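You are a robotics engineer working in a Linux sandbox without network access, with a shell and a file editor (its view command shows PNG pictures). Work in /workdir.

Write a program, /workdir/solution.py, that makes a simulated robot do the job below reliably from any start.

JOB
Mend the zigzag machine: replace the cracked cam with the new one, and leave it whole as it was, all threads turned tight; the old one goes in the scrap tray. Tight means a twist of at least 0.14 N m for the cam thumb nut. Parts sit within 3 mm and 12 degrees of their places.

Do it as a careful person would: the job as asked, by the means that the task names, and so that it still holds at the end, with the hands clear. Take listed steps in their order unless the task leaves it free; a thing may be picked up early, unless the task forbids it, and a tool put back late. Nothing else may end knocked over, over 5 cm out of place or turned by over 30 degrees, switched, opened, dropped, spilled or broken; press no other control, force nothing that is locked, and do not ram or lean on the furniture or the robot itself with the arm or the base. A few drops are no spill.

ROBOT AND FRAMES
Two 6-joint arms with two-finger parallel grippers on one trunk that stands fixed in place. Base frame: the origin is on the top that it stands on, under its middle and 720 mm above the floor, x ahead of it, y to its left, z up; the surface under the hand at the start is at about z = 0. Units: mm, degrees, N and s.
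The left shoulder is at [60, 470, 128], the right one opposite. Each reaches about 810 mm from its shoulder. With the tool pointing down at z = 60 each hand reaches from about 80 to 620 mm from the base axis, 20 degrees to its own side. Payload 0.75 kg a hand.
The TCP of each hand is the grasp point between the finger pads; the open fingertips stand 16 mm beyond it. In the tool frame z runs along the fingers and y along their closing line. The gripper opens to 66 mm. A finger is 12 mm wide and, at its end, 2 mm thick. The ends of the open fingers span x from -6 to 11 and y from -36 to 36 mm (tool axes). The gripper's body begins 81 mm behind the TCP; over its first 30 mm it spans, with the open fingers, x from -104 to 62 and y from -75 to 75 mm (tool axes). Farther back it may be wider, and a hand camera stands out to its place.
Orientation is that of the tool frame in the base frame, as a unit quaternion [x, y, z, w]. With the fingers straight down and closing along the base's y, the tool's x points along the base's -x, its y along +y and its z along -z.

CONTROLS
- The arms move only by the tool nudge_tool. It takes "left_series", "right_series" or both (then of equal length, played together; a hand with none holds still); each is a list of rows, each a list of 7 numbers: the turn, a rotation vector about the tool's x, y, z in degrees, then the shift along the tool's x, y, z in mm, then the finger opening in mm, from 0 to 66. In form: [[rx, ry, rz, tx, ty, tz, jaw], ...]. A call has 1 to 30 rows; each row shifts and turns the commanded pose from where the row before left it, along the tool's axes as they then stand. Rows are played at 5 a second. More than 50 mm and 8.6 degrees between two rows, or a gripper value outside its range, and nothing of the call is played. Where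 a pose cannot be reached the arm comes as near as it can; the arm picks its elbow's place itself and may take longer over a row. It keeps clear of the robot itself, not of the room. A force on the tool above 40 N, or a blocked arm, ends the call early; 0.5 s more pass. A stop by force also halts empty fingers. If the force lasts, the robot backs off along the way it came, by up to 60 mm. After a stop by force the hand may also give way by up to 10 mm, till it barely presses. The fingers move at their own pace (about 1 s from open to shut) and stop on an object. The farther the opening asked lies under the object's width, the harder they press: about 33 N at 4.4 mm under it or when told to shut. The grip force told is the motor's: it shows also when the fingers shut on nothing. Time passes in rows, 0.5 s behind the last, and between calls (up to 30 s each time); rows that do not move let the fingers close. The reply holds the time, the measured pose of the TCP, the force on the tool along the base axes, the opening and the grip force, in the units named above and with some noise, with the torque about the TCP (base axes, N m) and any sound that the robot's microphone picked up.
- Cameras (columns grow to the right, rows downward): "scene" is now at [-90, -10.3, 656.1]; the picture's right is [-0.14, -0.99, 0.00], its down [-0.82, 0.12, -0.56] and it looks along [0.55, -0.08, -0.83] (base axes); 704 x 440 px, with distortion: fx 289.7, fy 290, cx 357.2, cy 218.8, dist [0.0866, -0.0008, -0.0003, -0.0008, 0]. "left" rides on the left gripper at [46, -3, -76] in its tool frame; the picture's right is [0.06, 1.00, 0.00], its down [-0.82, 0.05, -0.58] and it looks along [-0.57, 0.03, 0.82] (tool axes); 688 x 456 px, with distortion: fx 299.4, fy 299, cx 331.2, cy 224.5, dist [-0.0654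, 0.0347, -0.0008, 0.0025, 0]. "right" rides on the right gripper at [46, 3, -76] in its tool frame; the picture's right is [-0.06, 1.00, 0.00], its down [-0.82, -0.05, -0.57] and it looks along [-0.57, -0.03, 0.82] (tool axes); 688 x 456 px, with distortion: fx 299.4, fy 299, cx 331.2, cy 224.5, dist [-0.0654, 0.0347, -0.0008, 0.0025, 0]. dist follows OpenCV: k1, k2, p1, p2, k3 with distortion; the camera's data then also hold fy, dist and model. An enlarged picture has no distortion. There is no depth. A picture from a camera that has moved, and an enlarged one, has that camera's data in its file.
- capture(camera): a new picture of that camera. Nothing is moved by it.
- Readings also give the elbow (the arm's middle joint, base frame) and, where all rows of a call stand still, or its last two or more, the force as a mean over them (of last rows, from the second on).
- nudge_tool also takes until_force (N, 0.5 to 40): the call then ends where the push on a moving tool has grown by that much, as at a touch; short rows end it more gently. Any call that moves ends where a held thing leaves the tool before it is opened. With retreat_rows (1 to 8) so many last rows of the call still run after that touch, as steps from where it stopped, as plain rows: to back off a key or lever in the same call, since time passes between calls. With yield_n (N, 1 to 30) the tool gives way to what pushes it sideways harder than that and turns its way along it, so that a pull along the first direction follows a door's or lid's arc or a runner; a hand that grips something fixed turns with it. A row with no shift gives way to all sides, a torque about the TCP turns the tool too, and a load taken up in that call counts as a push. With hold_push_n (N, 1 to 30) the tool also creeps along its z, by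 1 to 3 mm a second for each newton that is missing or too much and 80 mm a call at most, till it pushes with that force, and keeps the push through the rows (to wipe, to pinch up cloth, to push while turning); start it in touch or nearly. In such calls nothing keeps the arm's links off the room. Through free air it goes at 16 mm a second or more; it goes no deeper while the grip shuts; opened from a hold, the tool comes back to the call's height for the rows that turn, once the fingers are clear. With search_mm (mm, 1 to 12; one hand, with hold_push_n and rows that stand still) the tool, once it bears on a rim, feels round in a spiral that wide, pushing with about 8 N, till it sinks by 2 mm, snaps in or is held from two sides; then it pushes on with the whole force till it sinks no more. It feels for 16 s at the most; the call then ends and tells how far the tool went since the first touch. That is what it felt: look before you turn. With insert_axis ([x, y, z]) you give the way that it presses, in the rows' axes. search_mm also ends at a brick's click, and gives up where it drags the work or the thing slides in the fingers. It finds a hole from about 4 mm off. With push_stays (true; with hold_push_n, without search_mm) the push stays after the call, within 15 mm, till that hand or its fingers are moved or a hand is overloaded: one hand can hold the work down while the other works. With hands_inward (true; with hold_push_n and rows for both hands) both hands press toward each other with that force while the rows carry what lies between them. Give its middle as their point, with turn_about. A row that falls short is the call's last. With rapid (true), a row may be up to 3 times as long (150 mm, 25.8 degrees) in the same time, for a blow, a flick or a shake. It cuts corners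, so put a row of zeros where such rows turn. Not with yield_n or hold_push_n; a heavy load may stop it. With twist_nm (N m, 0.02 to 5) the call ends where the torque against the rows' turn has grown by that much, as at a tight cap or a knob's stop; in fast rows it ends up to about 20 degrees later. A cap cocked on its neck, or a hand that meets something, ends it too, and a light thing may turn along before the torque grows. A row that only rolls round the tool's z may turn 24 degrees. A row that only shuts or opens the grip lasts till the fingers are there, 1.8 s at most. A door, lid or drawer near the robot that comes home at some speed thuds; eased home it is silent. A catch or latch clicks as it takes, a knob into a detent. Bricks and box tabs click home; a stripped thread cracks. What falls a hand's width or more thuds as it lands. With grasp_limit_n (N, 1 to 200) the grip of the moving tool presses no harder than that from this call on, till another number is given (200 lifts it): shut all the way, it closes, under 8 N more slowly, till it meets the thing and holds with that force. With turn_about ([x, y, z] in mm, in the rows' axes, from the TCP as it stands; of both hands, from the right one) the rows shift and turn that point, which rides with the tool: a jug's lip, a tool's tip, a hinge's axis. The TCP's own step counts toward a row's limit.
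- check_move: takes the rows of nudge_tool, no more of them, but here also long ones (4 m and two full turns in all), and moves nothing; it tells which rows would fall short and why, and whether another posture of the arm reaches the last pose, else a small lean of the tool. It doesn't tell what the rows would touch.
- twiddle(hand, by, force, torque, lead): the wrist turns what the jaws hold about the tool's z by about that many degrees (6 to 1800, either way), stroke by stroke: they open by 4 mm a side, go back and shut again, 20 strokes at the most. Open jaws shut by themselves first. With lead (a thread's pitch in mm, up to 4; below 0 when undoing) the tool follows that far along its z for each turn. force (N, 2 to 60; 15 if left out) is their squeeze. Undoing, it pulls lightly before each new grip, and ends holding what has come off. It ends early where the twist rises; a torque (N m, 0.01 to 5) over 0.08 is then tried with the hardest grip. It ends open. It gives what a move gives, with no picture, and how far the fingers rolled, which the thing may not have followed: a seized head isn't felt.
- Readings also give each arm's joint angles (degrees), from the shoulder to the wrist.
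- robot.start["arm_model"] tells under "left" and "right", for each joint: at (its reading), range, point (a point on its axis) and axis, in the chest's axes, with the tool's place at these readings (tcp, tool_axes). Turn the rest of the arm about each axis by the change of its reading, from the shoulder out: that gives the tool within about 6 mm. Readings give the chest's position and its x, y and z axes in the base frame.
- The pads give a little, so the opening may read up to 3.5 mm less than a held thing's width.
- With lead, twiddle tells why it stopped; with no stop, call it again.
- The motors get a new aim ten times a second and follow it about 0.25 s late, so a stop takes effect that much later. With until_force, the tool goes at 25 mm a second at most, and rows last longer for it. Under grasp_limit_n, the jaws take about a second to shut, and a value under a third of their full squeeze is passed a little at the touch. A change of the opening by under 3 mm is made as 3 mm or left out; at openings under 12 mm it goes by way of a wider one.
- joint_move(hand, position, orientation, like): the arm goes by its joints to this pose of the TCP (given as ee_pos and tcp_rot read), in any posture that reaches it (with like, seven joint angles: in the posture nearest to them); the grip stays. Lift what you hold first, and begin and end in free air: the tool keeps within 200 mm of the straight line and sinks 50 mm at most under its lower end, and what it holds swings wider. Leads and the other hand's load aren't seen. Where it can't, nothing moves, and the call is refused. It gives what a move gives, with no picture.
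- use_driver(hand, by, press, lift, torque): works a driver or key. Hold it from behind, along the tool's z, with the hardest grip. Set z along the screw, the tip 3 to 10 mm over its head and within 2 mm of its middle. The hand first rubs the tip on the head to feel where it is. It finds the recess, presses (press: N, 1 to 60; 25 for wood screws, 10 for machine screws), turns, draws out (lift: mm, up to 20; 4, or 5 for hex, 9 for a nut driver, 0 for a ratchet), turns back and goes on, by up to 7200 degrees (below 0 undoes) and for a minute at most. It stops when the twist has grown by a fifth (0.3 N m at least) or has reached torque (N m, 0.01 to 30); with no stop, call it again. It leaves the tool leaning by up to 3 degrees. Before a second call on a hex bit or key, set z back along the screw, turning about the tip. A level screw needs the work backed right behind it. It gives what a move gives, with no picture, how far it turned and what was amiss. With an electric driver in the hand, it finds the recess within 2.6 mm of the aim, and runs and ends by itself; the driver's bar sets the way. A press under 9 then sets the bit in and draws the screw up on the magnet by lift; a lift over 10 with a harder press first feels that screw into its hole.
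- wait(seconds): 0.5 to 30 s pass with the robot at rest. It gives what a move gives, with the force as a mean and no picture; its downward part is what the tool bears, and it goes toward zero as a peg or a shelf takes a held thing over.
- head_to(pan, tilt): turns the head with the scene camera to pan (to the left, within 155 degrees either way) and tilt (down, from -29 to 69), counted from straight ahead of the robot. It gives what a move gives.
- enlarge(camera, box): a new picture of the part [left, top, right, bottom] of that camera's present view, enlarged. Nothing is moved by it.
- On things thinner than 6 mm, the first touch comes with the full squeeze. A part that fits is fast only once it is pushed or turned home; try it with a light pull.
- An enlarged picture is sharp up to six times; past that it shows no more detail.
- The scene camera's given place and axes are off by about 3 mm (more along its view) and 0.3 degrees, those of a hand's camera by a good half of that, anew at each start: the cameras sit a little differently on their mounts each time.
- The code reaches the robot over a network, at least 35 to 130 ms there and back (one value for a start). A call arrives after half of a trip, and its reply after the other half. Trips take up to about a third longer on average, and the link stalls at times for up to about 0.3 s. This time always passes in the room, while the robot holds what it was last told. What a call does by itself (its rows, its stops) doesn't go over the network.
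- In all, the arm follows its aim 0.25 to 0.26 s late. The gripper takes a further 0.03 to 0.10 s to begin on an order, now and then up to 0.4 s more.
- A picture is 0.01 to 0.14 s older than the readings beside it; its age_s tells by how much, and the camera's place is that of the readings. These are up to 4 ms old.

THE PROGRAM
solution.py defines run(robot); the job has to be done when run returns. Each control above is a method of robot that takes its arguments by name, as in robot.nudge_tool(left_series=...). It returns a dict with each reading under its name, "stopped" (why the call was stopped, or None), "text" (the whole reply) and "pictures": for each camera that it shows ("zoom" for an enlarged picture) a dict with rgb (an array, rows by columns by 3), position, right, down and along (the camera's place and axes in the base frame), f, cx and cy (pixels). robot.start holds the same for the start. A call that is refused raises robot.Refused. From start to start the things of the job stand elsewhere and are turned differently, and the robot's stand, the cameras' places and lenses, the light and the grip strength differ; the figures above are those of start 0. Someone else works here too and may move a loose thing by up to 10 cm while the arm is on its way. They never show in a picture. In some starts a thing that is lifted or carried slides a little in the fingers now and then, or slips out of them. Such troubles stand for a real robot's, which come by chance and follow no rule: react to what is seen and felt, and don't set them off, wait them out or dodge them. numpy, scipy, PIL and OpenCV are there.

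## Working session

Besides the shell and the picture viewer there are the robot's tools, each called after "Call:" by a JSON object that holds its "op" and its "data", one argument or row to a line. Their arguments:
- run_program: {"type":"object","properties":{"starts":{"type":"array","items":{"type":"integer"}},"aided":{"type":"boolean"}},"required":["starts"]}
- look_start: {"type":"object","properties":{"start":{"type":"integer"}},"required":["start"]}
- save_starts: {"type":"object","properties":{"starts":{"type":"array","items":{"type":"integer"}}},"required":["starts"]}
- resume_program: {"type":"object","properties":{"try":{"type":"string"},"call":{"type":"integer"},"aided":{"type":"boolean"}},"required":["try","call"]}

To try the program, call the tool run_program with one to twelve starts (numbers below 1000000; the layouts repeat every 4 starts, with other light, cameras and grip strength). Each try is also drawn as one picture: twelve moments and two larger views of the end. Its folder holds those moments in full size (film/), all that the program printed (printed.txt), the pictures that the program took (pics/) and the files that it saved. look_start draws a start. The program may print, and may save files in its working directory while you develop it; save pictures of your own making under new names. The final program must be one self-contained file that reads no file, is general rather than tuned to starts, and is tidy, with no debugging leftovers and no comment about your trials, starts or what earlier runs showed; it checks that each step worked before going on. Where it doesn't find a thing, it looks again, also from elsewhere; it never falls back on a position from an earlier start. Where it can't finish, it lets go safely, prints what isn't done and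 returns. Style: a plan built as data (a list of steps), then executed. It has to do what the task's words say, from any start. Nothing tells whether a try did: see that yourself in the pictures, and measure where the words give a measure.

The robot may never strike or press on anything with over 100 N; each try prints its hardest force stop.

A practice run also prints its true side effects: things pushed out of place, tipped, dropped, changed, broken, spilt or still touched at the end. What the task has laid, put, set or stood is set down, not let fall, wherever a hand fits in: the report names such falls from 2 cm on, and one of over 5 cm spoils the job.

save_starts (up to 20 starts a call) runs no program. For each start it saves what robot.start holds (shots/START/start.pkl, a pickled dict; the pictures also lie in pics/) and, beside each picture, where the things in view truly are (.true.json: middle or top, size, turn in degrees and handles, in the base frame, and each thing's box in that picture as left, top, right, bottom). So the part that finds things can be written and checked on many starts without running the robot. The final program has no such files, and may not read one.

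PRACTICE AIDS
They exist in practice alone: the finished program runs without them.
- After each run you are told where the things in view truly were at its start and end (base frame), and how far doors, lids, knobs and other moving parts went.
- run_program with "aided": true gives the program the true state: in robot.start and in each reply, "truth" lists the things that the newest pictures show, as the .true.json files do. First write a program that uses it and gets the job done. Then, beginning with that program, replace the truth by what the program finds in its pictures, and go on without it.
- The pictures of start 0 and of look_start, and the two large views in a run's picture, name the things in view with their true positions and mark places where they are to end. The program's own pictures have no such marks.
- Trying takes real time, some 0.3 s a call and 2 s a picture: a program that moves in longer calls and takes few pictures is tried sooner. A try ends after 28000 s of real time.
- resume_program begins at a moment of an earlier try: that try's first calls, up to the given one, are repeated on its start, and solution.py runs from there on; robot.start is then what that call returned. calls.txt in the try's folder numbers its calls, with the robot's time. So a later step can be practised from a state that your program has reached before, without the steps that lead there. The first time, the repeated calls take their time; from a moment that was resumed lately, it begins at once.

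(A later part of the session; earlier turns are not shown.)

```bash
cd /workdir; cat src/d_vision.py
```

```text
# ---------------------------------------------------------------------------- fitting shapes to pictures

class View:
    """An undistorted picture; points are given in the camera's axes."""

    def __init__(self, picture):
        self.rgb = picture["rgb"].astype(np.float32)
        self.soft = cv2.GaussianBlur(self.rgb, (0, 0), 1.5)
        self.f, self.centre = picture["f"], np.array([picture["cx"], picture["cy"]])
        self.given = camera_pose(picture)
        self.hidden = np.zeros(self.rgb.shape[:2], np.uint8)

    def pixels(self, points):
        return self.f * points[..., :2] / np.maximum(points[..., 2:], 1) + self.centre

    def ray(self, pixel):
        return np.r_[(pixel - self.centre) / self.f, 1]

    def hide(self, points, border=2.0):
        """Marks the convex hull of these points as hidden."""
        ahead = points[:, 2] > 30
        if ahead.any():
            a, b = points[ahead, None], points[None, ~ahead]
            cuts = a + (b - a) * (a[..., 2:] - 30) / (a[..., 2:] - b[..., 2:])
            pixels = self.pixels(np.vstack([points[ahead], cuts.reshape(-1, 3)]))
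            hull = cv2.convexHull(pixels.astype(np.int32))
            cv2.fillConvexPoly(self.hidden, hull, 1)
            cv2.polylines(self.hidden, [hull], True, 1, int(2 * border) + 1)

    def shows(self, pixels):
        height, width = self.hidden.shape
        u, v = np.moveaxis(np.round(pixels).astype(int), -1, 0)
        inside = (u > 3) & (u < width - 4) & (v > 3) & (v < height - 4)
        return inside & (self.hidden[np.clip(v, 0, height - 1), np.clip(u, 0, width - 1)] == 0)


def camera_pose(picture):
    axes = np.array([picture[k] for k in ("right", "down", "along")], float).T
    return pose(picture["position"], Rotation.from_matrix(axes).as_matrix())


def colours(image, pixels):
    pixels = pixels.astype(np.float32)
    return cv2.remap(image, pixels[..., 0], pixels[..., 1], cv2.INTER_LINEAR, borderMode=cv2.BORDER_REPLICATE)


def strength(change, cue, lenience):
    """How much a change of colour speaks for an edge."""
    agreement = (change * cue).sum(-1)
    return np.where(lenience > 0, np.maximum(agreement, lenience * np.linalg.norm(change, axis=-1)), agreement)


class Samples:
    """The edge points of a shape that face a camera, given the shape's pose in the camera's axes."""

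    def __init__(self, shape, T):
        eye, rows = inverse(T)[:3, 3], []
        for number, edges in enumerate(shape):
            points, shown = edges.seen_from(eye)
            same = np.tile([*edges.cue, edges.depth, edges.weight, edges.lenience, number], (len(points), 1))
            rows.append(np.c_[points, edges.along, edges.out, same, np.arange(len(points))][shown])
        table = np.vstack(rows)
        self.points, self.along, self.out, self.cue = (table[:, k:k + 3] for k in (0, 3, 6, 9))
        self.depth, self.weight, self.lenience = table[:, 12:15].T
        self.group, self.number = table[:, 15].astype(int), table[:, 16].astype(int)


def contrast_score(view, samples, poses, spread):
    """For each pose, how well the colours on the two sides of the edges agree with the shape."""
    step = spread * samples.depth[:, None] * samples.out
    sides = [view.pixels(np.einsum("kij,nj->kni", poses[:, :3, :3], samples.points + sign * step) + poses[:, None, :3, 3])
             for sign in (-1, 1)]
    inner, outer = (colours(view.soft, side) for side in sides)
    contrast = strength(inner - outer, samples.cue, samples.lenience) / (15 + (inner + outer).mean(-1) / 2)
    return (np.clip(contrast / .3, -.5, 1) * view.shows(sides[0]) * view.shows(sides[1])) @ samples.weight


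def rough_pose(view, shape, T, covariance, random, count=1500):
    """Cross-entropy search round T; gives the best step in the shape's own axes."""
    samples, weights = Samples(shape, T), np.linalg.inv(covariance)
    mean, scatter = np.zeros(6), 1.5 * covariance
    for spread in (1, 1, 1, .7, .7, .5, .4):
        steps = mean + random.standard_normal((count, 6)) @ np.linalg.cholesky(scatter).T
        poses = np.tile(np.eye(4), (count, 1, 1))
        poses[:, :3, :3], poses[:, :3, 3] = Rotation.from_rotvec(steps[:, 3:], degrees=True).as_matrix(), steps[:, :3]
        score = contrast_score(view, samples, T @ poses, spread) - .3 * ((steps @ weights) * steps).sum(1)
        best = steps[np.argsort(-score)[:40]]
        mean, scatter = best[:15].mean(0), 1.3 * np.cov(best.T) + .1 * scatter
    return mean


def nearest_edges(view, samples, T, reach):
    """Searches across each edge point: which show, which were found, and the offsets and normals."""
    at = view.pixels(transform(T, samples.points))
    along = unit(view.pixels(transform(T, samples.points + .1 * samples.along)) - at + 1e-9)
    normal = along[:, ::-1] * [1, -1]
    outward = view.pixels(transform(T, samples.points + .1 * samples.out)) - at
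    normal *= np.where((outward * normal).sum(1) < 0, -1, 1)[:, None]
    offsets = np.arange(-reach - 3, reach + 3.1, .5)
    line = at[:, None] + normal[:, None] * offsets[:, None]
    profile = np.mean([colours(view.rgb, line + k * along[:, None]) for k in (-1, 0, 1)], 0)
    slope = strength(-2 * ndimage.gaussian_filter1d(profile, 1.8, axis=1, order=1), samples.cue[:, None], samples.lenience[:, None])
    peak = (slope >= np.roll(slope, 1, 1)) & (slope > np.roll(slope, -1, 1)) & (abs(offsets) <= reach)
    merit = peak * slope * np.exp(-.5 * (offsets / (.8 * reach)) ** 2)
    row, k = np.arange(len(at)), np.clip(merit.argmax(1), 1, len(offsets) - 2)
    a, b, c = slope[row, k - 1], slope[row, k], slope[row, k + 1]
    offset = offsets[k] + np.clip(.25 * (a - c) / np.minimum(a - 2 * b + c, -1e-6), -.5, .5)
    shown = view.shows(at + 2 * normal) & view.shows(at - 2 * normal) & (transform(T, samples.points)[:, 2] > 20)
    return shown, shown & peak[row, k] & (b > .8 + .015 * profile.mean((1, 2))), offset, normal


class Fit:
    """A shape's pose in the camera's axes, refined from a guess with a given covariance.

    step leads from the guess to the pose; information is what the picture alone tells of it;
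    support is the share of the edge points in sight that lie on an edge.
    """

    def __init__(self, view, shape, guess, covariance, step):
        weights = np.linalg.inv(covariance)
        for reach in (9, 6, 4, 3, 3, 2.5):
            T = guess @ from_vector(step)
            samples = Samples(shape, T)
            shown, found, offset, normal = nearest_edges(view, samples, T, reach)
            X = transform(T, samples.points)
            pull = (view.f / X[:, 2:] * np.c_[normal, -(normal * X[:, :2]).sum(1) / X[:, 2]]) @ T[:3, :3]
            J = np.c_[pull, np.radians(np.cross(samples.points, pull))]
            change = np.zeros(6)
            for _ in range(6):
                trust = found * samples.weight / (1 + ((offset - J @ change) / (reach / 3)) ** 2) ** 2
                self.information = J.T @ (J * trust[:, None])
                change = np.linalg.solve(self.information + weights, J.T @ (trust * offset) - weights @ step)
            step = to_vector(from_vector(step) @ from_vector(change))
        close = found & (abs(offset - J @ change) < 1.5)
        self.step, self.pose = step, guess @ from_vector(step)
        self.count = close.sum()
        self.support = (close @ samples.weight) / max(shown @ samples.weight, 1)
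        self.shares = [close[samples.group == k].sum() / max(shown[samples.group == k].sum(), 1) for k in range(len(shape))]
        self.merit = close @ samples.weight - .5 * step @ weights @ step
        self.good = self.support > .55 and self.count >= 14 and step @ weights @ step < 40


def fit_shape(view, shape, guess, covariance):
    """The best fit from the guess itself and, where that is loose or fits badly, from searches round it."""
    random = np.random.default_rng(0)
    fits = [Fit(view, shape, guess, covariance, np.zeros(6))]
    loose = view.f * np.sqrt(np.trace(covariance[:3, :3])) / np.linalg.norm(guess[:3, 3]) > 6
    for attempt in range(3):
        if max(fit.support for fit in fits) < .75 or (loose and attempt == 0):
            fits.append(Fit(view, shape, guess, covariance, rough_pose(view, shape, guess, covariance, random)))
    return max(fits, key=lambda fit: fit.merit)


def best_places(view, shape, camera, places, apart, count):
    """Of these upright poses (x, y, z, yaw), the few separate ones at which the shape suits the picture best."""
    poses = np.tile(np.eye(4), (len(places), 1, 1))
    poses[:, :3, 3], poses[:, :3, :3] = places[:, :3], Rotation.from_euler("z", places[:, 3:], degrees=True).as_matrix()
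    poses, scores = inverse(camera) @ poses, np.zeros(len(places))
    patch = np.unique(places // (150, 150, 1, 20), axis=0, return_inverse=True)[1].ravel()
    for members in (np.flatnonzero(patch == k) for k in range(patch.max() + 1)):
        samples = Samples(shape, poses[members[len(members) // 2]])
        samples.lenience[:] = 0
        scores[members] = contrast_score(view, samples, poses[members], 1) / samples.weight.sum()
    best = []
    while len(best) < count and scores.max() > .15:
        best.append(places[scores.argmax()])
        scores[np.linalg.norm(places[:, :2] - best[-1][:2], axis=1) < apart] = 0
    return best


def grid(*axes):
    return np.stack(np.meshgrid(*axes, indexing="ij"), -1).reshape(-1, len(axes)).astype(float)
```

```bash
cd /workdir; cat src/e_belief.py src/f_arm.py
```

```text
# ---------------------------------------------------------------------------- what the robot believes

class Belief:
    """One Kalman filter over named blocks of corrections: to the cameras, the arms and the things."""

    def __init__(self):
        self.span, self.x, self.P = {}, np.zeros(0), np.zeros((0, 0))

    def __getitem__(self, name):
        return self.x[self.span[name]]

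    def forget(self, name, sigma, keep=0.0):
        """Lets a block fall back to zero with this spread, wholly or in part."""
        if name not in self.span:
            self.span[name] = slice(len(self.x), len(self.x) + len(sigma))
            self.x, self.P = np.pad(self.x, (0, len(sigma))), np.pad(self.P, (0, len(sigma)))
        block = self.span[name]
        self.x[block] *= keep
        self.P[block] *= keep
        self.P[:, block] *= keep
        self.loosen(name, np.sqrt(1 - keep ** 2) * np.array(sigma))

    def loosen(self, name, sigma):
        self.P[self.span[name], self.span[name]] += np.diag(np.square(sigma))

    def spread(self, measure):
        """The derivative of the pose measure() by the corrections, and that pose's covariance."""
        now = self.x

        def trial(x):
            self.x = x
            return measure()

        J = derivative(trial, now)
        self.x = now
        return J, J @ self.P @ J.T + .1 ** 2 * np.eye(6)

    def learn(self, measure, fit):
        """Takes in a fit that began at measure() with the covariance of spread(measure)."""
        before = self.x
        for _ in range(3):
            J, S = self.spread(measure)
            miss = to_vector(inverse(measure()) @ fit.pose) + J @ (self.x - before)
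            self.x = before + self.P @ J.T @ np.linalg.solve(S, miss)
        gain = fit.information @ np.linalg.inv(np.eye(6) + S @ fit.information)
        self.P = self.P - self.P @ J.T @ gain @ J @ self.P
        self.P = (self.P + self.P.T) / 2


class Thing:
    """A thing that stands on the table (no carrier), sits on another thing or is held by an arm."""

    def __init__(self, belief, name, shape, body, grip=None):
        self.belief, self.name, self.shape, self.body, self.grip = belief, name, shape, body, grip
        self.carrier, self.anchor, self.last_seen = None, None, None
        self.height = max(part[:, 2].max() for part in body)

    def put(self, carrier, anchor, sigma):
        self.carrier, self.anchor = carrier, anchor
        self.belief.forget(self.name, sigma)

    def lose(self):
        if self.anchor is not None:
            self.last_seen = self.top()
        self.carrier, self.anchor = None, None

    def local(self):
        return self.anchor @ from_vector(self.belief[self.name])

    def pose(self):
        return self.carrier.pose() @ self.local() if self.carrier else self.local()

    def top(self):
        return transform(self.pose(), [0, 0, self.height])


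# ---------------------------------------------------------------------------- the robot

class Trouble(Exception):
    """A step did not go as it should."""


class Link:
    """Calls the robot and keeps its newest readings."""

    def __init__(self, robot):
        self.robot, self.readings = robot, dict(robot.start)

    def call(self, control, **arguments):
        try:
            reply = getattr(self.robot, control)(**arguments)
        except self.robot.Refused as refusal:
            raise Trouble(f"{control} was refused: {refusal}") from refusal
        self.readings.update(reply)
        return reply


class Chain:
    """An arm's kinematics, over the six joints that turn."""

    def __init__(self, model, chest):
        self.turning = np.linalg.norm(model["axis"], axis=1) > .5
        self.at, self.limits, points, axes = (np.array(model[k], float)[self.turning] for k in ("at", "range", "point", "axis"))
        self.points, self.axes = transform(chest, points), unit(axes) @ chest[:3, :3].T
        self.tool = chest @ pose(model["tcp"], Rotation.from_matrix(np.transpose(model["tool_axes"])).as_matrix())

    def links(self, joints):
        """How each link has moved from the model's posture."""
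        moves = [np.eye(4)]
        for point, axis, angle in zip(self.points, self.axes, np.radians(joints - self.at)):
            turn = cv2.Rodrigues(axis * angle)[0]
            moves.append(moves[-1] @ pose(point - turn @ point, turn))
        return np.array(moves[1:])

    def pose(self, joints):
        return self.links(joints)[-1] @ self.tool

    def pivots(self, links):
        return np.einsum("kij,kj->ki", links[:, :3, :3], self.points) + links[:, :3, 3]

    def solve(self, T, joints):
        """The joint angles for the pose T, or as near as it gets, in the posture of the given ones."""
        for _ in range(30):
            links = self.links(joints)
            now, axes = links[-1] @ self.tool, np.einsum("kij,kj->ki", links[:, :3, :3], self.axes)
            J = np.c_[np.radians(np.cross(axes, now[:3, 3] - self.pivots(links))), 4 * axes].T
            miss = np.r_[T[:3, 3] - now[:3, 3], 4 * to_vector(T @ inverse(now))[3:]]
            change = np.linalg.solve(J.T @ J + 1e-3 * np.eye(6), J.T @ miss)
            joints = np.clip(joints + change * min(1, 20 / (abs(change).max() + 1e-9)), *self.limits.T)
            if abs(change).max() < 1e-3:
                break
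        return joints


class Camera:
    def __init__(self, link, name):
        self.link, self.name = link, name
        start = link.robot.start["pictures"][name]
        self.lens, self.size = View(start), np.array(start["rgb"].shape[1::-1])

    def picture(self, points=None, most=5.0):
        """An undistorted view of everything, or enlarged round the given points of the room."""
        middle, zoom = self.size / 2, 1.0
        if points is not None:
            pixels = np.clip(self.lens.pixels(transform(inverse(self.pose()), points)), 0, self.size)
            low, high = pixels.min(0), pixels.max(0)
            middle, zoom = (low + high) / 2, np.clip((self.size / (high - low + 16)).min(), 1, most)
        half = self.size / zoom / 2
        middle = np.clip(middle, half, self.size - half)
        box = np.round(np.r_[middle - half, middle + half]).astype(int).tolist()
        view = View(self.link.call("enlarge", camera=self.name, box=box)["pictures"]["zoom"])
        self.taken_from(view.given)
        return view


class HeadCamera(Camera):
    def __init__(self, link, belief):
        super().__init__(link, "scene")
        self.belief, self.given = belief, self.lens.given
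        belief.forget("scene", (2.5, 2.5, 4, .3, .3, .3))

    def taken_from(self, given):
        self.given = given

    def pose(self):
        return self.given @ from_vector(self.belief["scene"])

    def turn_to(self, point):
        x, y, z = point - self.given[:3, 3]
        self.link.call("head_to", pan=np.degrees(np.arctan2(y, x)), tilt=min(68.0, np.degrees(np.arctan2(-z, np.hypot(x, y)))))
        return self.picture()


class HandCamera(Camera):
    def __init__(self, link, belief, arm):
        super().__init__(link, arm.side)
        self.belief, self.arm = belief, arm
        self.mount = inverse(arm.reading()) @ self.lens.given
        belief.forget(arm.side + " camera", (1.2, 1.2, 2, .2, .2, .2))

    def taken_from(self, given):
        self.arm.note(given @ inverse(self.mount))

    def pose(self):
        return self.arm.pose() @ self.mount @ from_vector(self.belief[self.name + " camera"])


class Arm:
    """One arm. Its poses are the tool's believed true ones; the readings' errors are taken out here."""

    SLACK = np.array([.22, .55, .45, .15, .2, .25])  # how far friction holds each joint behind its aim
    DRIFT = np.array([.3, .4, .4, .4, .4, .3])       # the part of a reading's error that changes with posture

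    def __init__(self, link, belief, side):
        self.link, self.belief, self.side = link, belief, side
        readings = link.readings
        chest = pose(readings["chest position"], Rotation.from_matrix(np.transpose(readings["chest axes"])).as_matrix())
        self.chain = Chain(readings["arm_model"][side], chest)
        self.shoulder = self.chain.points[1]
        self.joints = self.chain.solve(self.reading(), self.chain.at)
        self.home = self.chain.pose(self.joints)
        self.command, self.droop = None, np.array([0, -1., -.5, 0, 0, 0])
        self.jaw = min(66.0, self.opening())
        belief.forget(side + " offsets", (1.5, 1.2, 1.5, 3.5, 2.5, 2.5))
        belief.forget(side + " drift", self.DRIFT)
        belief.forget(side + " stand", (1.5, 1.5, 1.5))
        self.camera = HandCamera(link, belief, self)

    def reading(self):
        readings = self.link.readings
        return pose(readings[self.side + "_ee_pos"], Rotation.from_quat(readings[self.side + "_tcp_rot"]).as_matrix())

    def opening(self):
        return self.link.readings[self.side + "_opening"]

    def twist(self):
        """The torque that works against a roll of the wrist, its own friction included."""
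        return -float(np.dot(self.link.readings[self.side + "_torque"], self.reading()[:3, 2]))

    def wrist(self):
        """How far the wrist is rolled about the tool's z."""
        return self.joints[5] * np.sign(self.chain.axes[5] @ self.chain.tool[:3, 2])

    def note(self, reading):
        joints = self.chain.solve(reading, np.array(self.link.readings[self.side + "_joint angles"])[self.chain.turning])
        self.belief.forget(self.side + " drift", self.DRIFT, np.exp(-np.linalg.norm(joints - self.joints) / 200))
        self.joints = joints

    def errors(self):
        return self.belief[self.side + " offsets"] + self.belief[self.side + " drift"]

    def pose_at(self, joints):
        return shifted(self.chain.pose(joints + self.errors()), *self.belief[self.side + " stand"])

    def pose(self):
        return self.pose_at(self.joints)

    def joints_for(self, T, near):
        """The joint readings with which the tool truly is at T."""
        return self.chain.solve(shifted(T, *-self.belief[self.side + " stand"]), near + self.errors()) - self.errors()

    def bearing(self, point):
        return np.degrees(np.arctan2(*(point - self.shoulder)[1::-1]))

    def posture(self, T):
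        """The joint readings for T, or None where T is out of easy reach."""
        joints = self.joints_for(T, np.array([self.bearing(T[:3, 3]) * self.chain.axes[0, 2], 0, 90, 0, 90, 0]))
        margins = np.minimum(joints - self.chain.limits[:, 0], self.chain.limits[:, 1] - joints)
        return joints if gap(self.pose_at(joints), T).max() < .2 and (margins > (5, 5, 15, 5, 4, 35)).all() and joints[4] > 15 else None

    def do(self, control, **arguments):
        """A call after which the commanded pose is no longer known."""
        reply = self.link.call(control, **arguments)
        self.command = None
        self.note(self.reading())
        return reply

    def find_command(self):
        """In free air, sets the commanded pose to a known one that leaves the tool where it is."""
        aim = self.chain.pose(self.joints + self.droop)
        self.do("joint_move", hand=self.side, position=aim[:3, 3].tolist(), like=self.link.readings[self.side + "_joint angles"],
                orientation=Rotation.from_matrix(aim[:3, :3]).as_quat().tolist())
        self.command = aim

    def nudge(self, rows, **limits):
        """Plays rows of a turn and a shift; tells why they were stopped, if they were."""
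        command = self.command
        series = [[*map(float, row), self.jaw] for row in rows]
        stopped = self.do("nudge_tool", **{self.side + "_series": series}, **limits)["stopped"]
        if command is not None and not stopped and "hold_push_n" not in limits:
            for row in series:
                command = command @ from_vector(row[3:6] + row[:3])
            self.command = command
        return stopped

    def play(self, aims):
        """Commands these joint angles one after the other."""
        if self.command is None:
            self.command = self.chain.pose(self.joints + self.droop)
        command, rows = self.command, []
        for aim in map(self.chain.pose, aims):
            count = int(max(gap(command, aim) / (48, 8.4))) + 1
            for goal in [between(command, aim, (k + 1) / count) for k in range(count)]:
                rows.append(np.roll(to_vector(inverse(command) @ goal), 3))
                command = goal
        for first in range(0, len(rows), 30):
            stopped = self.nudge(rows[first:first + 30])
            if stopped:
                raise Trouble(f"the {self.side} arm was stopped: {stopped}")

    def aim(self, goal, start):
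        """The command that brings the joints from start to goal against gravity and friction."""
        return goal + self.droop + .9 * self.SLACK * np.clip((goal - start) / .1, -1, 1)

    def glide(self, *path, step=25.0):
        """Moves along straight lines through these poses."""
        start, joints, aims = self.pose(), self.joints, []
        for end in path:
            count = int(max(gap(start, end) / (step, 6))) + 1
            for k in range(count):
                T = between(start, end, (k + 1) / count)
                goal = self.joints_for(T, joints)
                if gap(self.pose_at(goal), T).max() > 15:
                    raise Trouble(f"the {self.side} arm does not reach {T[:3, 3].round()}")
                aims.append(self.aim(goal, joints))
                joints = goal
            start = end
        self.play(aims + aims[-1:] * 2)

    def raised(self, T, level):
        """T with its fingertips at least at this level, leaning outward as far as the reach asks."""
        tips = (T @ TIPS)[:3, 3]
        T, tips = shifted(T, z=max(level - tips[2], 0)), np.r_[tips[:2], max(level, tips[2])]
        heading = upright(*tips, self.bearing(tips))
        for lean in range(0, 46, 3):
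            leaning = heading @ from_vector([0, 0, 0, 0, -lean, 0]) @ inverse(heading) @ T
            if self.posture(leaning) is not None:
                return leaning
        raise Trouble(f"the {self.side} arm does not reach over {tips.round()}")

    def travel(self, goal, level):
        """Goes up to a level, across and down to the goal."""
        if abs(self.wrist()) > 130:
            self.roll(-self.wrist())
        up, over = self.raised(self.pose(), level), self.raised(goal, level)
        across = []
        for share in np.linspace(0, 1, 7):
            T = self.pose_at(self.posture(up) + share * (self.posture(over) - self.posture(up))) @ TIPS
            across.append(pose((up @ TIPS + share * (over - up) @ TIPS)[:3, 3], T[:3, :3]) @ inverse(TIPS))
        self.glide(*across, goal)

    def trim(self, T, learning=.2):
        """A small correction toward T, made mostly by the wrist, whose joints stick least."""
        miss = self.joints_for(T, self.joints) - self.joints
        J = derivative(lambda joints: self.chain.pose(joints) @ TIPS, self.joints) / np.c_[[.2, .2, .6, .3, .3, .3]]
        goal = self.joints + np.linalg.solve(J.T @ J + np.diag([100, 150, 40, 1, 1, 1]), J.T @ J @ miss)
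        self.play([self.aim(goal, self.joints)] * 3)
        self.droop = np.clip(self.droop + learning * (goal - self.joints), -2.5, 2.5)

    def miss(self, T):
        """How far the fingertips are from where T has them: sideways, in height, and in degrees."""
        x, y, z = (self.pose() @ TIPS - T @ TIPS)[:3, 3]
        return np.array([np.hypot(x, y), abs(z), gap(self.pose(), T)[1]])

    def settle(self, T, within=(1.0, 1.5, 1.2), tries=8):
        """In free air, corrects till the tool is this near to T."""
        for _ in range(tries):
            if (self.miss(T) < within).all():
                return True
            self.trim(T)
        return (self.miss(T) < within).all()

    def roll(self, angle, pace=22.0, **limits):
        """Rolls the wrist alone by this angle about the tool's z; tells why it stopped short, if it did."""
        count = int(abs(angle) / pace) + 1
        return self.nudge([[0, 0, angle / count, 0, 0, 0]] * count + [[0] * 6], **limits)

    def set_jaw(self, opening):
        self.jaw = opening
        self.nudge([[0] * 6] * 2)
        return self.opening()


DOWN = from_vector([0, 0, 0, 0, 180, 0])
TIPS = pose((0, 0, TIP))


def pointing_down(azimuth, lean=0.0):
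    """The tool's axes with its camera looking toward the azimuth and its fingers leaning that way."""
    return from_vector([0, 0, 0, 0, 0, azimuth]) @ from_vector([0, 0, 0, 0, -lean, 0]) @ DOWN
```

```bash
cd /workdir; cat src/g_bench.py
```

```text
# ---------------------------------------------------------------------------- looking

# Spreads of a thing's place (mm) and turn (degrees).
ON_TABLE = (4, 4, .4, .2, .2, 8)
ON_SPINDLE = (.3, .3, .4, .4, .4, 3)
IN_HAND = (1.5, .8, 1.5, 2, 2, 3)
UNSURE = (2, 2, 3, 1.5, 1.5, 6)

WORK_AREA = np.array([[-40, -560], [600, 560]])


class TableMap:
    """Which cells of the table are bare, and how high the things on it stand."""

    CELL, CORNER, UNKNOWN = 8.0, np.array([-200, -720]), 280

    def __init__(self, bench, view):
        self.bench = bench
        self.points = grid(np.arange(112), np.arange(180), [0]).reshape(112, 180, 3) * self.CELL + [*self.CORNER, 0]
        self.bases = [shifted_body(solid(ring(radius, 12), 0, height), arm.shoulder)
                      for arm in bench.arms for radius, height in ((125, 25), (85, 90), (65, 200))]
        to_camera = inverse(bench.head.pose())
        view.hidden[:] = 0
        for body in self.bodies():
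            view.hide(transform(to_camera, body), 3)
        pixels = view.pixels(transform(to_camera, self.points))
        red, _, blue = np.moveaxis(colours(view.soft, pixels), -1, 0)
        blueness, shown = (blue - red) / (blue + red + 10), view.shows(pixels)
        self.bare = shown & (blueness > .45 * np.percentile(blueness[shown], 80))
        self.unknown = ndimage.binary_opening(shown & ~self.bare, iterations=2)

    def bodies(self, without=()):
        things = [thing for thing in self.bench.known() if thing not in without and not isinstance(thing.carrier, Arm)]
        return self.bases + [transform(thing.pose(), body) for thing in things for body in thing.body]

    def cells(self, points):
        index = np.round((points[..., :2] - self.CORNER) / self.CELL).astype(int)
        return tuple(np.moveaxis(np.clip(index, 0, np.array(self.bare.shape) - 1), -1, 0))

    def heights(self, without, margin):
        """The height of all but these things, each grown sideways by the margin."""
        heights = self.unknown * np.float32(self.UNKNOWN)
        for body in self.bodies(without):
            outline = cv2.convexHull(np.int32(self.cells(body)[::-1]).T.copy())
            heights = np.maximum(heights, cv2.fillConvexPoly(np.zeros_like(heights), outline, float(body[:, 2].max())))
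        return cv2.dilate(heights, cv2.getStructuringElement(cv2.MORPH_ELLIPSE, (2 * round(margin / self.CELL) + 1,) * 2))

    def room(self):
        """For each cell, how far it is to the nearest one that is not bare."""
        return ndimage.distance_transform_edt(self.bare) * self.CELL


def shifted_body(body, place):
    return body + [place[0], place[1], 0]


class Bench:
    """The robot's arms and cameras and the things on the table."""

    def __init__(self, robot):
        self.link, self.belief = Link(robot), Belief()
        self.head = HeadCamera(self.link, self.belief)
        self.arms = [Arm(self.link, self.belief, side) for side in ("left", "right")]
        self.things = {name: Thing(self.belief, name, *model) for name, *model in (
            ("machine", DECK, [solid(box(a[0], b[0], a[1], b[1]), a[2], b[2]) for a, b in MACHINE_BOXES]),
            ("cover", COVER, [solid(box(-45, 45, -143, 143), 0, 63), solid(box(-7, 7, -40, 40), 63, 80)], COVER_GRIP),
            ("nut", NUT, [solid(ring(11.2, 12), 0, NUT_HEIGHT)], NUT_GRIP),
            ("scallop cam", SCALLOP_CAM, CAM_BODY, CAM_GRIP),
            ("cracked cam", CRACKED_CAM, CAM_BODY, CAM_GRIP),
            ("new cam", NEW_CAM, CAM_BODY, CAM_GRIP),
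            ("tray", TRAY, [solid(box(-50, 50, -60, 60), 0, 25)]))}
        self.machine, self.cover, self.nut, self.tray = (self.things[k] for k in ("machine", "cover", "nut", "tray"))
        self.table = None

    def known(self):
        return [thing for thing in self.things.values() if thing.anchor is not None]

    def blockers(self, camera, thing):
        """Convex bodies that may stand between the camera and the thing."""
        bodies = []
        for arm in self.arms:
            tool = arm.pose()
            if camera in (self.head, arm.camera):
                bodies += [transform(tool, body) for body in finger_bodies(arm.opening())]
            if camera is self.head:
                pivots = arm.chain.pivots(arm.chain.links(arm.joints))
                ball = solid(ring(38, 6), -30, 30)
                bodies += [transform(tool, HAND_POINTS)] + [np.vstack([a + ball, b + ball]) for a, b in zip(pivots, pivots[1:])]
        if thing is self.machine:
            bodies.append(transform(thing.pose(), SHAFT_BLOCKS))
        level = DECK_TOP if thing is self.machine else thing.top()[2]
        if DECK_TOP < level < STUD_TOP - 2:
            bodies.append(transform(self.machine.pose(), solid(ring(5, 8), level, STUD_TOP)))
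        for other in self.known():
            covered = self.cover.carrier is self.machine and other.carrier is self.machine and other is not self.cover
            if other not in (thing, thing.carrier, self.tray) and not covered and other.top()[2] > level + 2:
                bodies += [transform(other.pose(), body) for body in other.body]
        return bodies

    def close_up(self, camera, thing):
        spread = self.belief.spread(lambda: inverse(camera.pose()) @ thing.pose())[1]
        border = solid(box(-1, 1, -1, 1), -1, 1) * (6 + 2.5 * np.sqrt(np.diag(spread)[:3].max()))
        outline = solid(box(-41, 41, -86, 191), DECK_TOP, STUD_TOP) if thing is self.machine else np.vstack(thing.body)
        return camera.picture((transform(thing.pose(), outline)[:, None] + border).reshape(-1, 3),
                              6 if camera is self.head else 2.5)

    def match(self, camera, view, thing):
        """Fits the thing's shape to the view, starting from where the thing is believed to be."""
        view.hidden[:] = 0
        for body in self.blockers(camera, thing):
            view.hide(transform(inverse(camera.pose()), body))

        def measure():
            return inverse(camera.pose()) @ thing.pose()

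        return measure, fit_shape(view, thing.shape, measure(), self.belief.spread(measure)[1])

    def see(self, camera, thing, view=None):
        """Whether the thing shows about where it is believed to be; if so, the belief is refined."""
        measure, fit = self.match(camera, view or self.close_up(camera, thing), thing)
        if fit.good:
            self.belief.learn(measure, fit)
        return fit.good

    def calibrate_hand_camera(self, arm):
        def measure():
            return inverse(arm.camera.pose()) @ arm.pose()

        fit = fit_shape(arm.camera.picture(), finger_edges(arm.opening()), measure(), self.belief.spread(measure)[1])
        if fit.good:
            self.belief.learn(measure, fit)

    def examine(self, camera, thing, place, sigma):
        """Takes a close look at a place (x, y, z, yaw) where the thing may stand."""
        thing.put(None, upright(*place), sigma)
        view = self.close_up(camera, thing)
        if thing.body is CAM_BODY:
            fit = self.match(camera, view, thing)[1]
            x, y, _ = (camera.pose() @ fit.pose)[:3, 3]
            places = grid([x], [y], [place[2]], np.arange(0, 360, 12))
            fits = [Fit(view, thing.shape, inverse(camera.pose()) @ upright(*p), np.diag(np.square(sigma)), np.zeros(6)) for p in places]
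            thing.put(None, upright(*places[np.argmax([fit.merit for fit in fits])]), sigma)
        return self.see(camera, thing, view)

    def search(self, camera, thing, low, high, z=0.0):
        """Looks for a thing that stands at height z anywhere between these corners."""
        step = thing.shape[0].depth * .8
        yaws = np.arange(-90, 90, 5 if thing is self.cover else 12) if thing in (self.cover, self.tray) else [0]
        places = grid(np.arange(low[0], high[0], step), np.arange(low[1], high[1], step), [z], yaws)
        reach = np.abs(np.vstack(thing.body)[:, :2]).max()
        view = camera.picture(solid(box(low[0] - reach, high[0] + reach, low[1] - reach, high[1] + reach), z, z + thing.height))
        for other in self.known():
            if other not in (thing, self.tray) and other.top()[2] > z + 5 and (other is not self.machine or z < DECK_TOP):
                for body in other.body:
                    view.hide(transform(inverse(camera.pose()) @ other.pose(), body))
        for place in best_places(view, thing.shape[:1], camera.pose(), places, 4 * step, 4):
            if self.examine(camera, thing, place, (step, step, *ON_TABLE[2:])):
                return True
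        thing.anchor = None
        return False

    def search_near(self, camera, thing, point, radius, z=0.0):
        return self.search(camera, thing, point[:2] - radius, point[:2] + radius, z)

    def face_machine(self):
        self.head.turn_to(self.machine.top() * [1, 1, .4] + [60, 60, 0])

    def still_there(self, thing):
        """Whether the head camera shows a thing where it was left; if not, it counts as lost."""
        if thing.anchor is not None:
            self.belief.loosen(thing.name, (1, 1, .5 if thing.carrier else 0, 0, 0, 1))
            if not self.see(self.head, thing):
                thing.lose()
        return thing.anchor is not None

    def spot(self, thing):
        """Looks for a lost thing on the table with the head camera: round where it was, then all over."""
        near = thing.last_seen is not None and self.search_near(self.head, thing, thing.last_seen, 130)
        return near or self.search(self.head, thing, *WORK_AREA)

    def scan(self, thing):
        """Looks for a lost thing more closely: in the tray, on the deck, and over the table with the head turned."""
        if thing not in (self.cover, self.tray):
            if self.tray.anchor is not None and self.search_near(self.head, thing, self.tray.top(), 55, TRAY_FLOOR):
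                return True
            deck = transform(self.machine.pose(), solid(box(-40, 40, -85, 190), 0, 0))
            if self.cover.carrier is not self.machine and self.search(self.head, thing, deck.min(0), deck.max(0), DECK_TOP):
                return True
        found = False
        for y in (280, -280):
            if not found:
                self.head.turn_to(np.array([250, y, 0.]))
                found = any(self.search(self.head, thing, corner, corner + (330, 290)) for corner in grid((-40, 280), (y - 280, y)))
        self.face_machine()
        return found
```

```bash
cd /workdir; cat src/h_hands.py
```

```text
# ---------------------------------------------------------------------------- handling things

def grip_pose(grip, heading, lean):
    """The tool's pose in the axes of a thing that it holds."""
    return pose((0, 0, grip.height)) @ pointing_down(heading, lean) @ pose((-grip.ahead, 0, -TIP))


class Hands:
    """Chooses arms and grips, and picks things up and sets them down."""

    def __init__(self, bench):
        self.bench, self.belief = bench, bench.belief

    # ------------------------------------------------------------------------ choosing

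    def effort(self, arm, T, heights):
        """How awkward a tool pose is for the arm; infinite where it is out of reach or would hit something."""
        table, tips = self.bench.table, (T @ TIPS)[:3, 3]
        radius = np.linalg.norm(tips[:2] - arm.shoulder[:2])
        hand = np.vstack([tips + share * (transform(T, HAND_POINTS) - tips) for share in (.5, .75, 1)])
        if not 150 < radius < 620 or (hand[:, 2] < heights[0][table.cells(hand)] + 10).any():
            return np.inf
        joints = arm.posture(T)
        if joints is None or arm.posture(shifted(T, z=10)) is None:
            return np.inf
        elbow, wrist = arm.chain.pivots(arm.chain.links(joints))[[2, 4]]
        forearm = np.linspace(elbow, wrist, 8)[2:]
        if (forearm[:, 2] < heights[1][table.cells(forearm)] + 45).any():
            return np.inf
        crowding = (hand[:, 2] < heights[1][table.cells(hand)] + 10).mean()
        return (joints[5] / 60) ** 2 + (joints[3] / 30) ** 2 + (radius / 400) ** 2 + (50 / joints[2]) ** 2 + 30 * crowding

    def choose(self, thing, targets, arms=None, leans=None):
        """The arm, the grip and the target pose with which a thing is best moved, or None."""
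        stack = [other for other in self.bench.known() if other.carrier is self.bench.machine and other is not self.bench.cover]
        heights = [self.bench.table.heights([thing] + stack, margin) for margin in (10, 32)]
        options = []
        for arm in arms or self.bench.arms:
            for rank, lean in enumerate(leans or thing.grip.leans):
                for heading in thing.grip.headings:
                    grip = grip_pose(thing.grip, heading, lean)
                    options.append((rank + self.effort(arm, thing.pose() @ grip, heights), arm, grip))
        if thing.carrier in self.bench.arms:
            options = [(0, thing.carrier, inverse(thing.local()))]
        least, best = np.inf, None
        for first, arm, grip in sorted(options, key=lambda option: option[0]):
            for target in targets if first + 1 < least else ():
                total = first + self.effort(arm, target @ grip, heights)
                if total < least:
                    least, best = total, (arm, grip, target)
        return best

    def free_places(self, thing, arm):
        """Poses on the bare table, well apart from everything else, where the arm could leave the thing."""
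        table, long = self.bench.table, thing is self.bench.cover
        places = grid(np.arange(60, 600, 16), np.arange(-560, 560, 16), [0], np.arange(-90, 90, 15) if long else [0])
        room, radius = table.room(), np.linalg.norm(places[:, :2] - arm.shoulder[:2], axis=1)
        if long:
            along = np.c_[-np.sin(np.radians(places[:, 3])), np.cos(np.radians(places[:, 3]))]
            spare = np.min([room[table.cells(places[:, :2] + k * along)] for k in range(-110, 111, 22)], 0) - 52
            cost = ((radius - 440) / 80) ** 2 + (places[:, 3] / 40) ** 2 - np.minimum(spare, 40) / 8
        else:
            spare, way = room[table.cells(places)] - 30, np.linalg.norm(places[:, :3] - self.bench.machine.top(), axis=1)
            cost = ((radius - 320) / 80) ** 2 + way / 100 - np.minimum(spare, 40) / 10
        cost[spare < 5] = np.inf
        for _ in range(8):
            if np.isfinite(cost.min()):
                x, y, z, yaw = places[cost.argmin()]
                cost[np.linalg.norm(places[:, :2] - (x, y), axis=1) < 50] = np.inf
                yield [upright(x, y, z, yaw + turn) for turn in range(0, 360, 180 if long else 20)]

    def choose_aside(self, thing, arms, leans=None):
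        """Like choose, with a free place on the table as the target."""
        for arm in [thing.carrier] if thing.carrier in arms else arms:
            for targets in self.free_places(thing, arm):
                choice = self.choose(thing, targets, [arm], leans)
                if choice:
                    return choice
        raise Trouble(f"no hand can bring the {thing.name} to a free place")

    # ------------------------------------------------------------------------ moving

    def load(self, arm):
        return next((thing for thing in self.bench.known() if thing.carrier is arm), None)

    def level(self, arm):
        """The height at which the fingertips and their load pass over everything."""
        load = self.load(arm)
        tops = [thing.top()[2] for thing in self.bench.known() if thing is not load]
        return max(tops + [STUD_TOP + 5]) + 25 + (load.grip.height if load else 0)

    def travel(self, arm, goal):
        arm.travel(goal, self.level(arm))
        arm.settle(goal, (2.5, 3.5, 2), 3)

    def rest(self, arm):
        if gap(arm.pose(), arm.home)[0] > 30:
            arm.travel(arm.home, self.level(arm))
            arm.find_command()

    def peer(self, thing):
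        """Looks for a lost thing with the hand cameras, which see behind the machine too."""
        for arm in self.bench.arms:
            for x, y in ((380, 130), (330, 380), (130, 230)):
                point = np.array([x, y * np.sign(arm.shoulder[1]), 0])
                over = upright(*point[:2], 300, arm.bearing(point)) @ pose((-40, 0, 0)) @ pointing_down(0, -10) @ inverse(TIPS)
                arm.jaw = 66
                arm.travel(arm.raised(over, 0), self.level(arm))
                if self.bench.search_near(arm.camera, thing, point, 170):
                    self.rest(arm)
                    return True
            self.rest(arm)
        return False

    def holding(self, thing, target):
        """The tool pose at which the held thing is at the target."""
        return target @ inverse(thing.local())

    def grips(self, arm, thing):
        return abs(arm.opening() - thing.grip.width) < 2.5

    def check_hold(self, thing):
        """Looks how the thing lies in the fingers now."""
        arm = thing.carrier
        if not self.grips(arm, thing):
            raise Trouble(f"the {thing.name} is not in the fingers as it should be")
        self.belief.loosen(thing.name, .4 * np.array(IN_HAND))
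        if not self.bench.see(arm.camera, thing):
            self.belief.loosen(thing.name, 3 * np.array(IN_HAND))
            if not self.bench.see(arm.camera, thing):
                raise Trouble(f"the {thing.name} does not show in the fingers")

    def reach_for(self, arm, thing, grip):
        """Brings the open fingers round a thing, looking at it on the way."""
        bench = self.bench
        arm.jaw = thing.grip.opening
        self.travel(arm, arm.raised(thing.pose() @ grip, thing.top()[2] + 45))
        for height in (thing.height - thing.grip.height + 12, 0, None):
            if thing.carrier is bench.machine and thing is not bench.cover:
                bench.see(arm.camera, bench.machine)
            if not bench.see(arm.camera, thing):
                thing.lose()
                raise Trouble(f"the {thing.name} is not where it was")
            if height is not None:
                goal = shifted(thing.pose() @ grip, z=height)
                arm.glide(goal, step=6)
                arm.settle(goal, (1.5, 3, 1.5) if height else (1.2, 1.5, 1.5), 6)
        if not arm.settle(thing.pose() @ grip, (2.5, 3, 3)):
            raise Trouble(f"the fingers do not get round the {thing.name}")

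    def grasp(self, arm, thing):
        opening = arm.set_jaw(0)
        if not self.grips(arm, thing):
            arm.set_jaw(thing.grip.opening + 6)
            raise Trouble(f"the fingers shut to {opening} mm on the {thing.name}")

    def take_over(self, arm, thing):
        self.grasp(arm, thing)
        thing.put(arm, inverse(arm.pose()) @ thing.pose(), (1, 1, .5, .7, .7, 2))
        self.check_hold(thing)

    def lift(self, thing):
        """Draws a held thing straight up till it is clear of the table or of the spindle."""
        arm, start = thing.carrier, thing.pose()
        height = start[2, 3] + 20 if start[2, 3] < DECK_TOP - 30 else STUD_TOP + (20 if thing is self.bench.cover else 9)
        for extra in (0, 6, 12):
            if thing.pose()[2, 3] < height - 5:
                arm.glide(self.holding(thing, shifted(start, z=height + extra - start[2, 3])), step=6)
        if thing.pose()[2, 3] < height - 5:
            raise Trouble(f"the {thing.name} does not come up")

    def press(self, thing, target, depth):
        """Lowers a held thing as if to this depth under the target; tells how high over the target it stays."""
        thing.carrier.glide(self.holding(thing, shifted(target, z=-depth)), step=3)
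        return thing.pose()[2, 3] - target[2, 3]

    def let_go(self, thing, carrier, sigma):
        """Opens the fingers round a thing that now bears on its carrier, and draws back."""
        arm, T = thing.carrier, thing.pose()
        arm.glide(arm.pose())
        arm.set_jaw(thing.grip.opening)
        T = upright(*T[:3, 3], yaw_of(T))
        thing.put(carrier, inverse(carrier.pose()) @ T if carrier else T, sigma)
        arm.glide(arm.raised(arm.pose(), thing.top()[2] + 25), step=8)

    def set_down(self, thing, target):
        """Sets a held thing down at the target, feeling for the surface; tells whether it then shows there."""
        arm = thing.carrier
        self.belief.loosen(thing.name, IN_HAND)
        self.bench.see(arm.camera, thing)
        arm.glide(self.holding(thing, shifted(target, z=6)), step=8)
        for depth in (5, 10, 15):
            if self.press(thing, target, depth) > 3 - depth:
                break
        self.let_go(thing, None, ON_TABLE)
        thing.anchor[2, 3] = target[2, 3]
        return self.bench.see(arm.camera, thing)

    def leave(self, thing, target):
        """Carries a held thing to a place on the table and sets it down there."""
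        self.travel(thing.carrier, self.holding(thing, shifted(target, z=25)))
        if not self.set_down(thing, target):
            raise Trouble(f"the {thing.name} does not show where it was set down")
```

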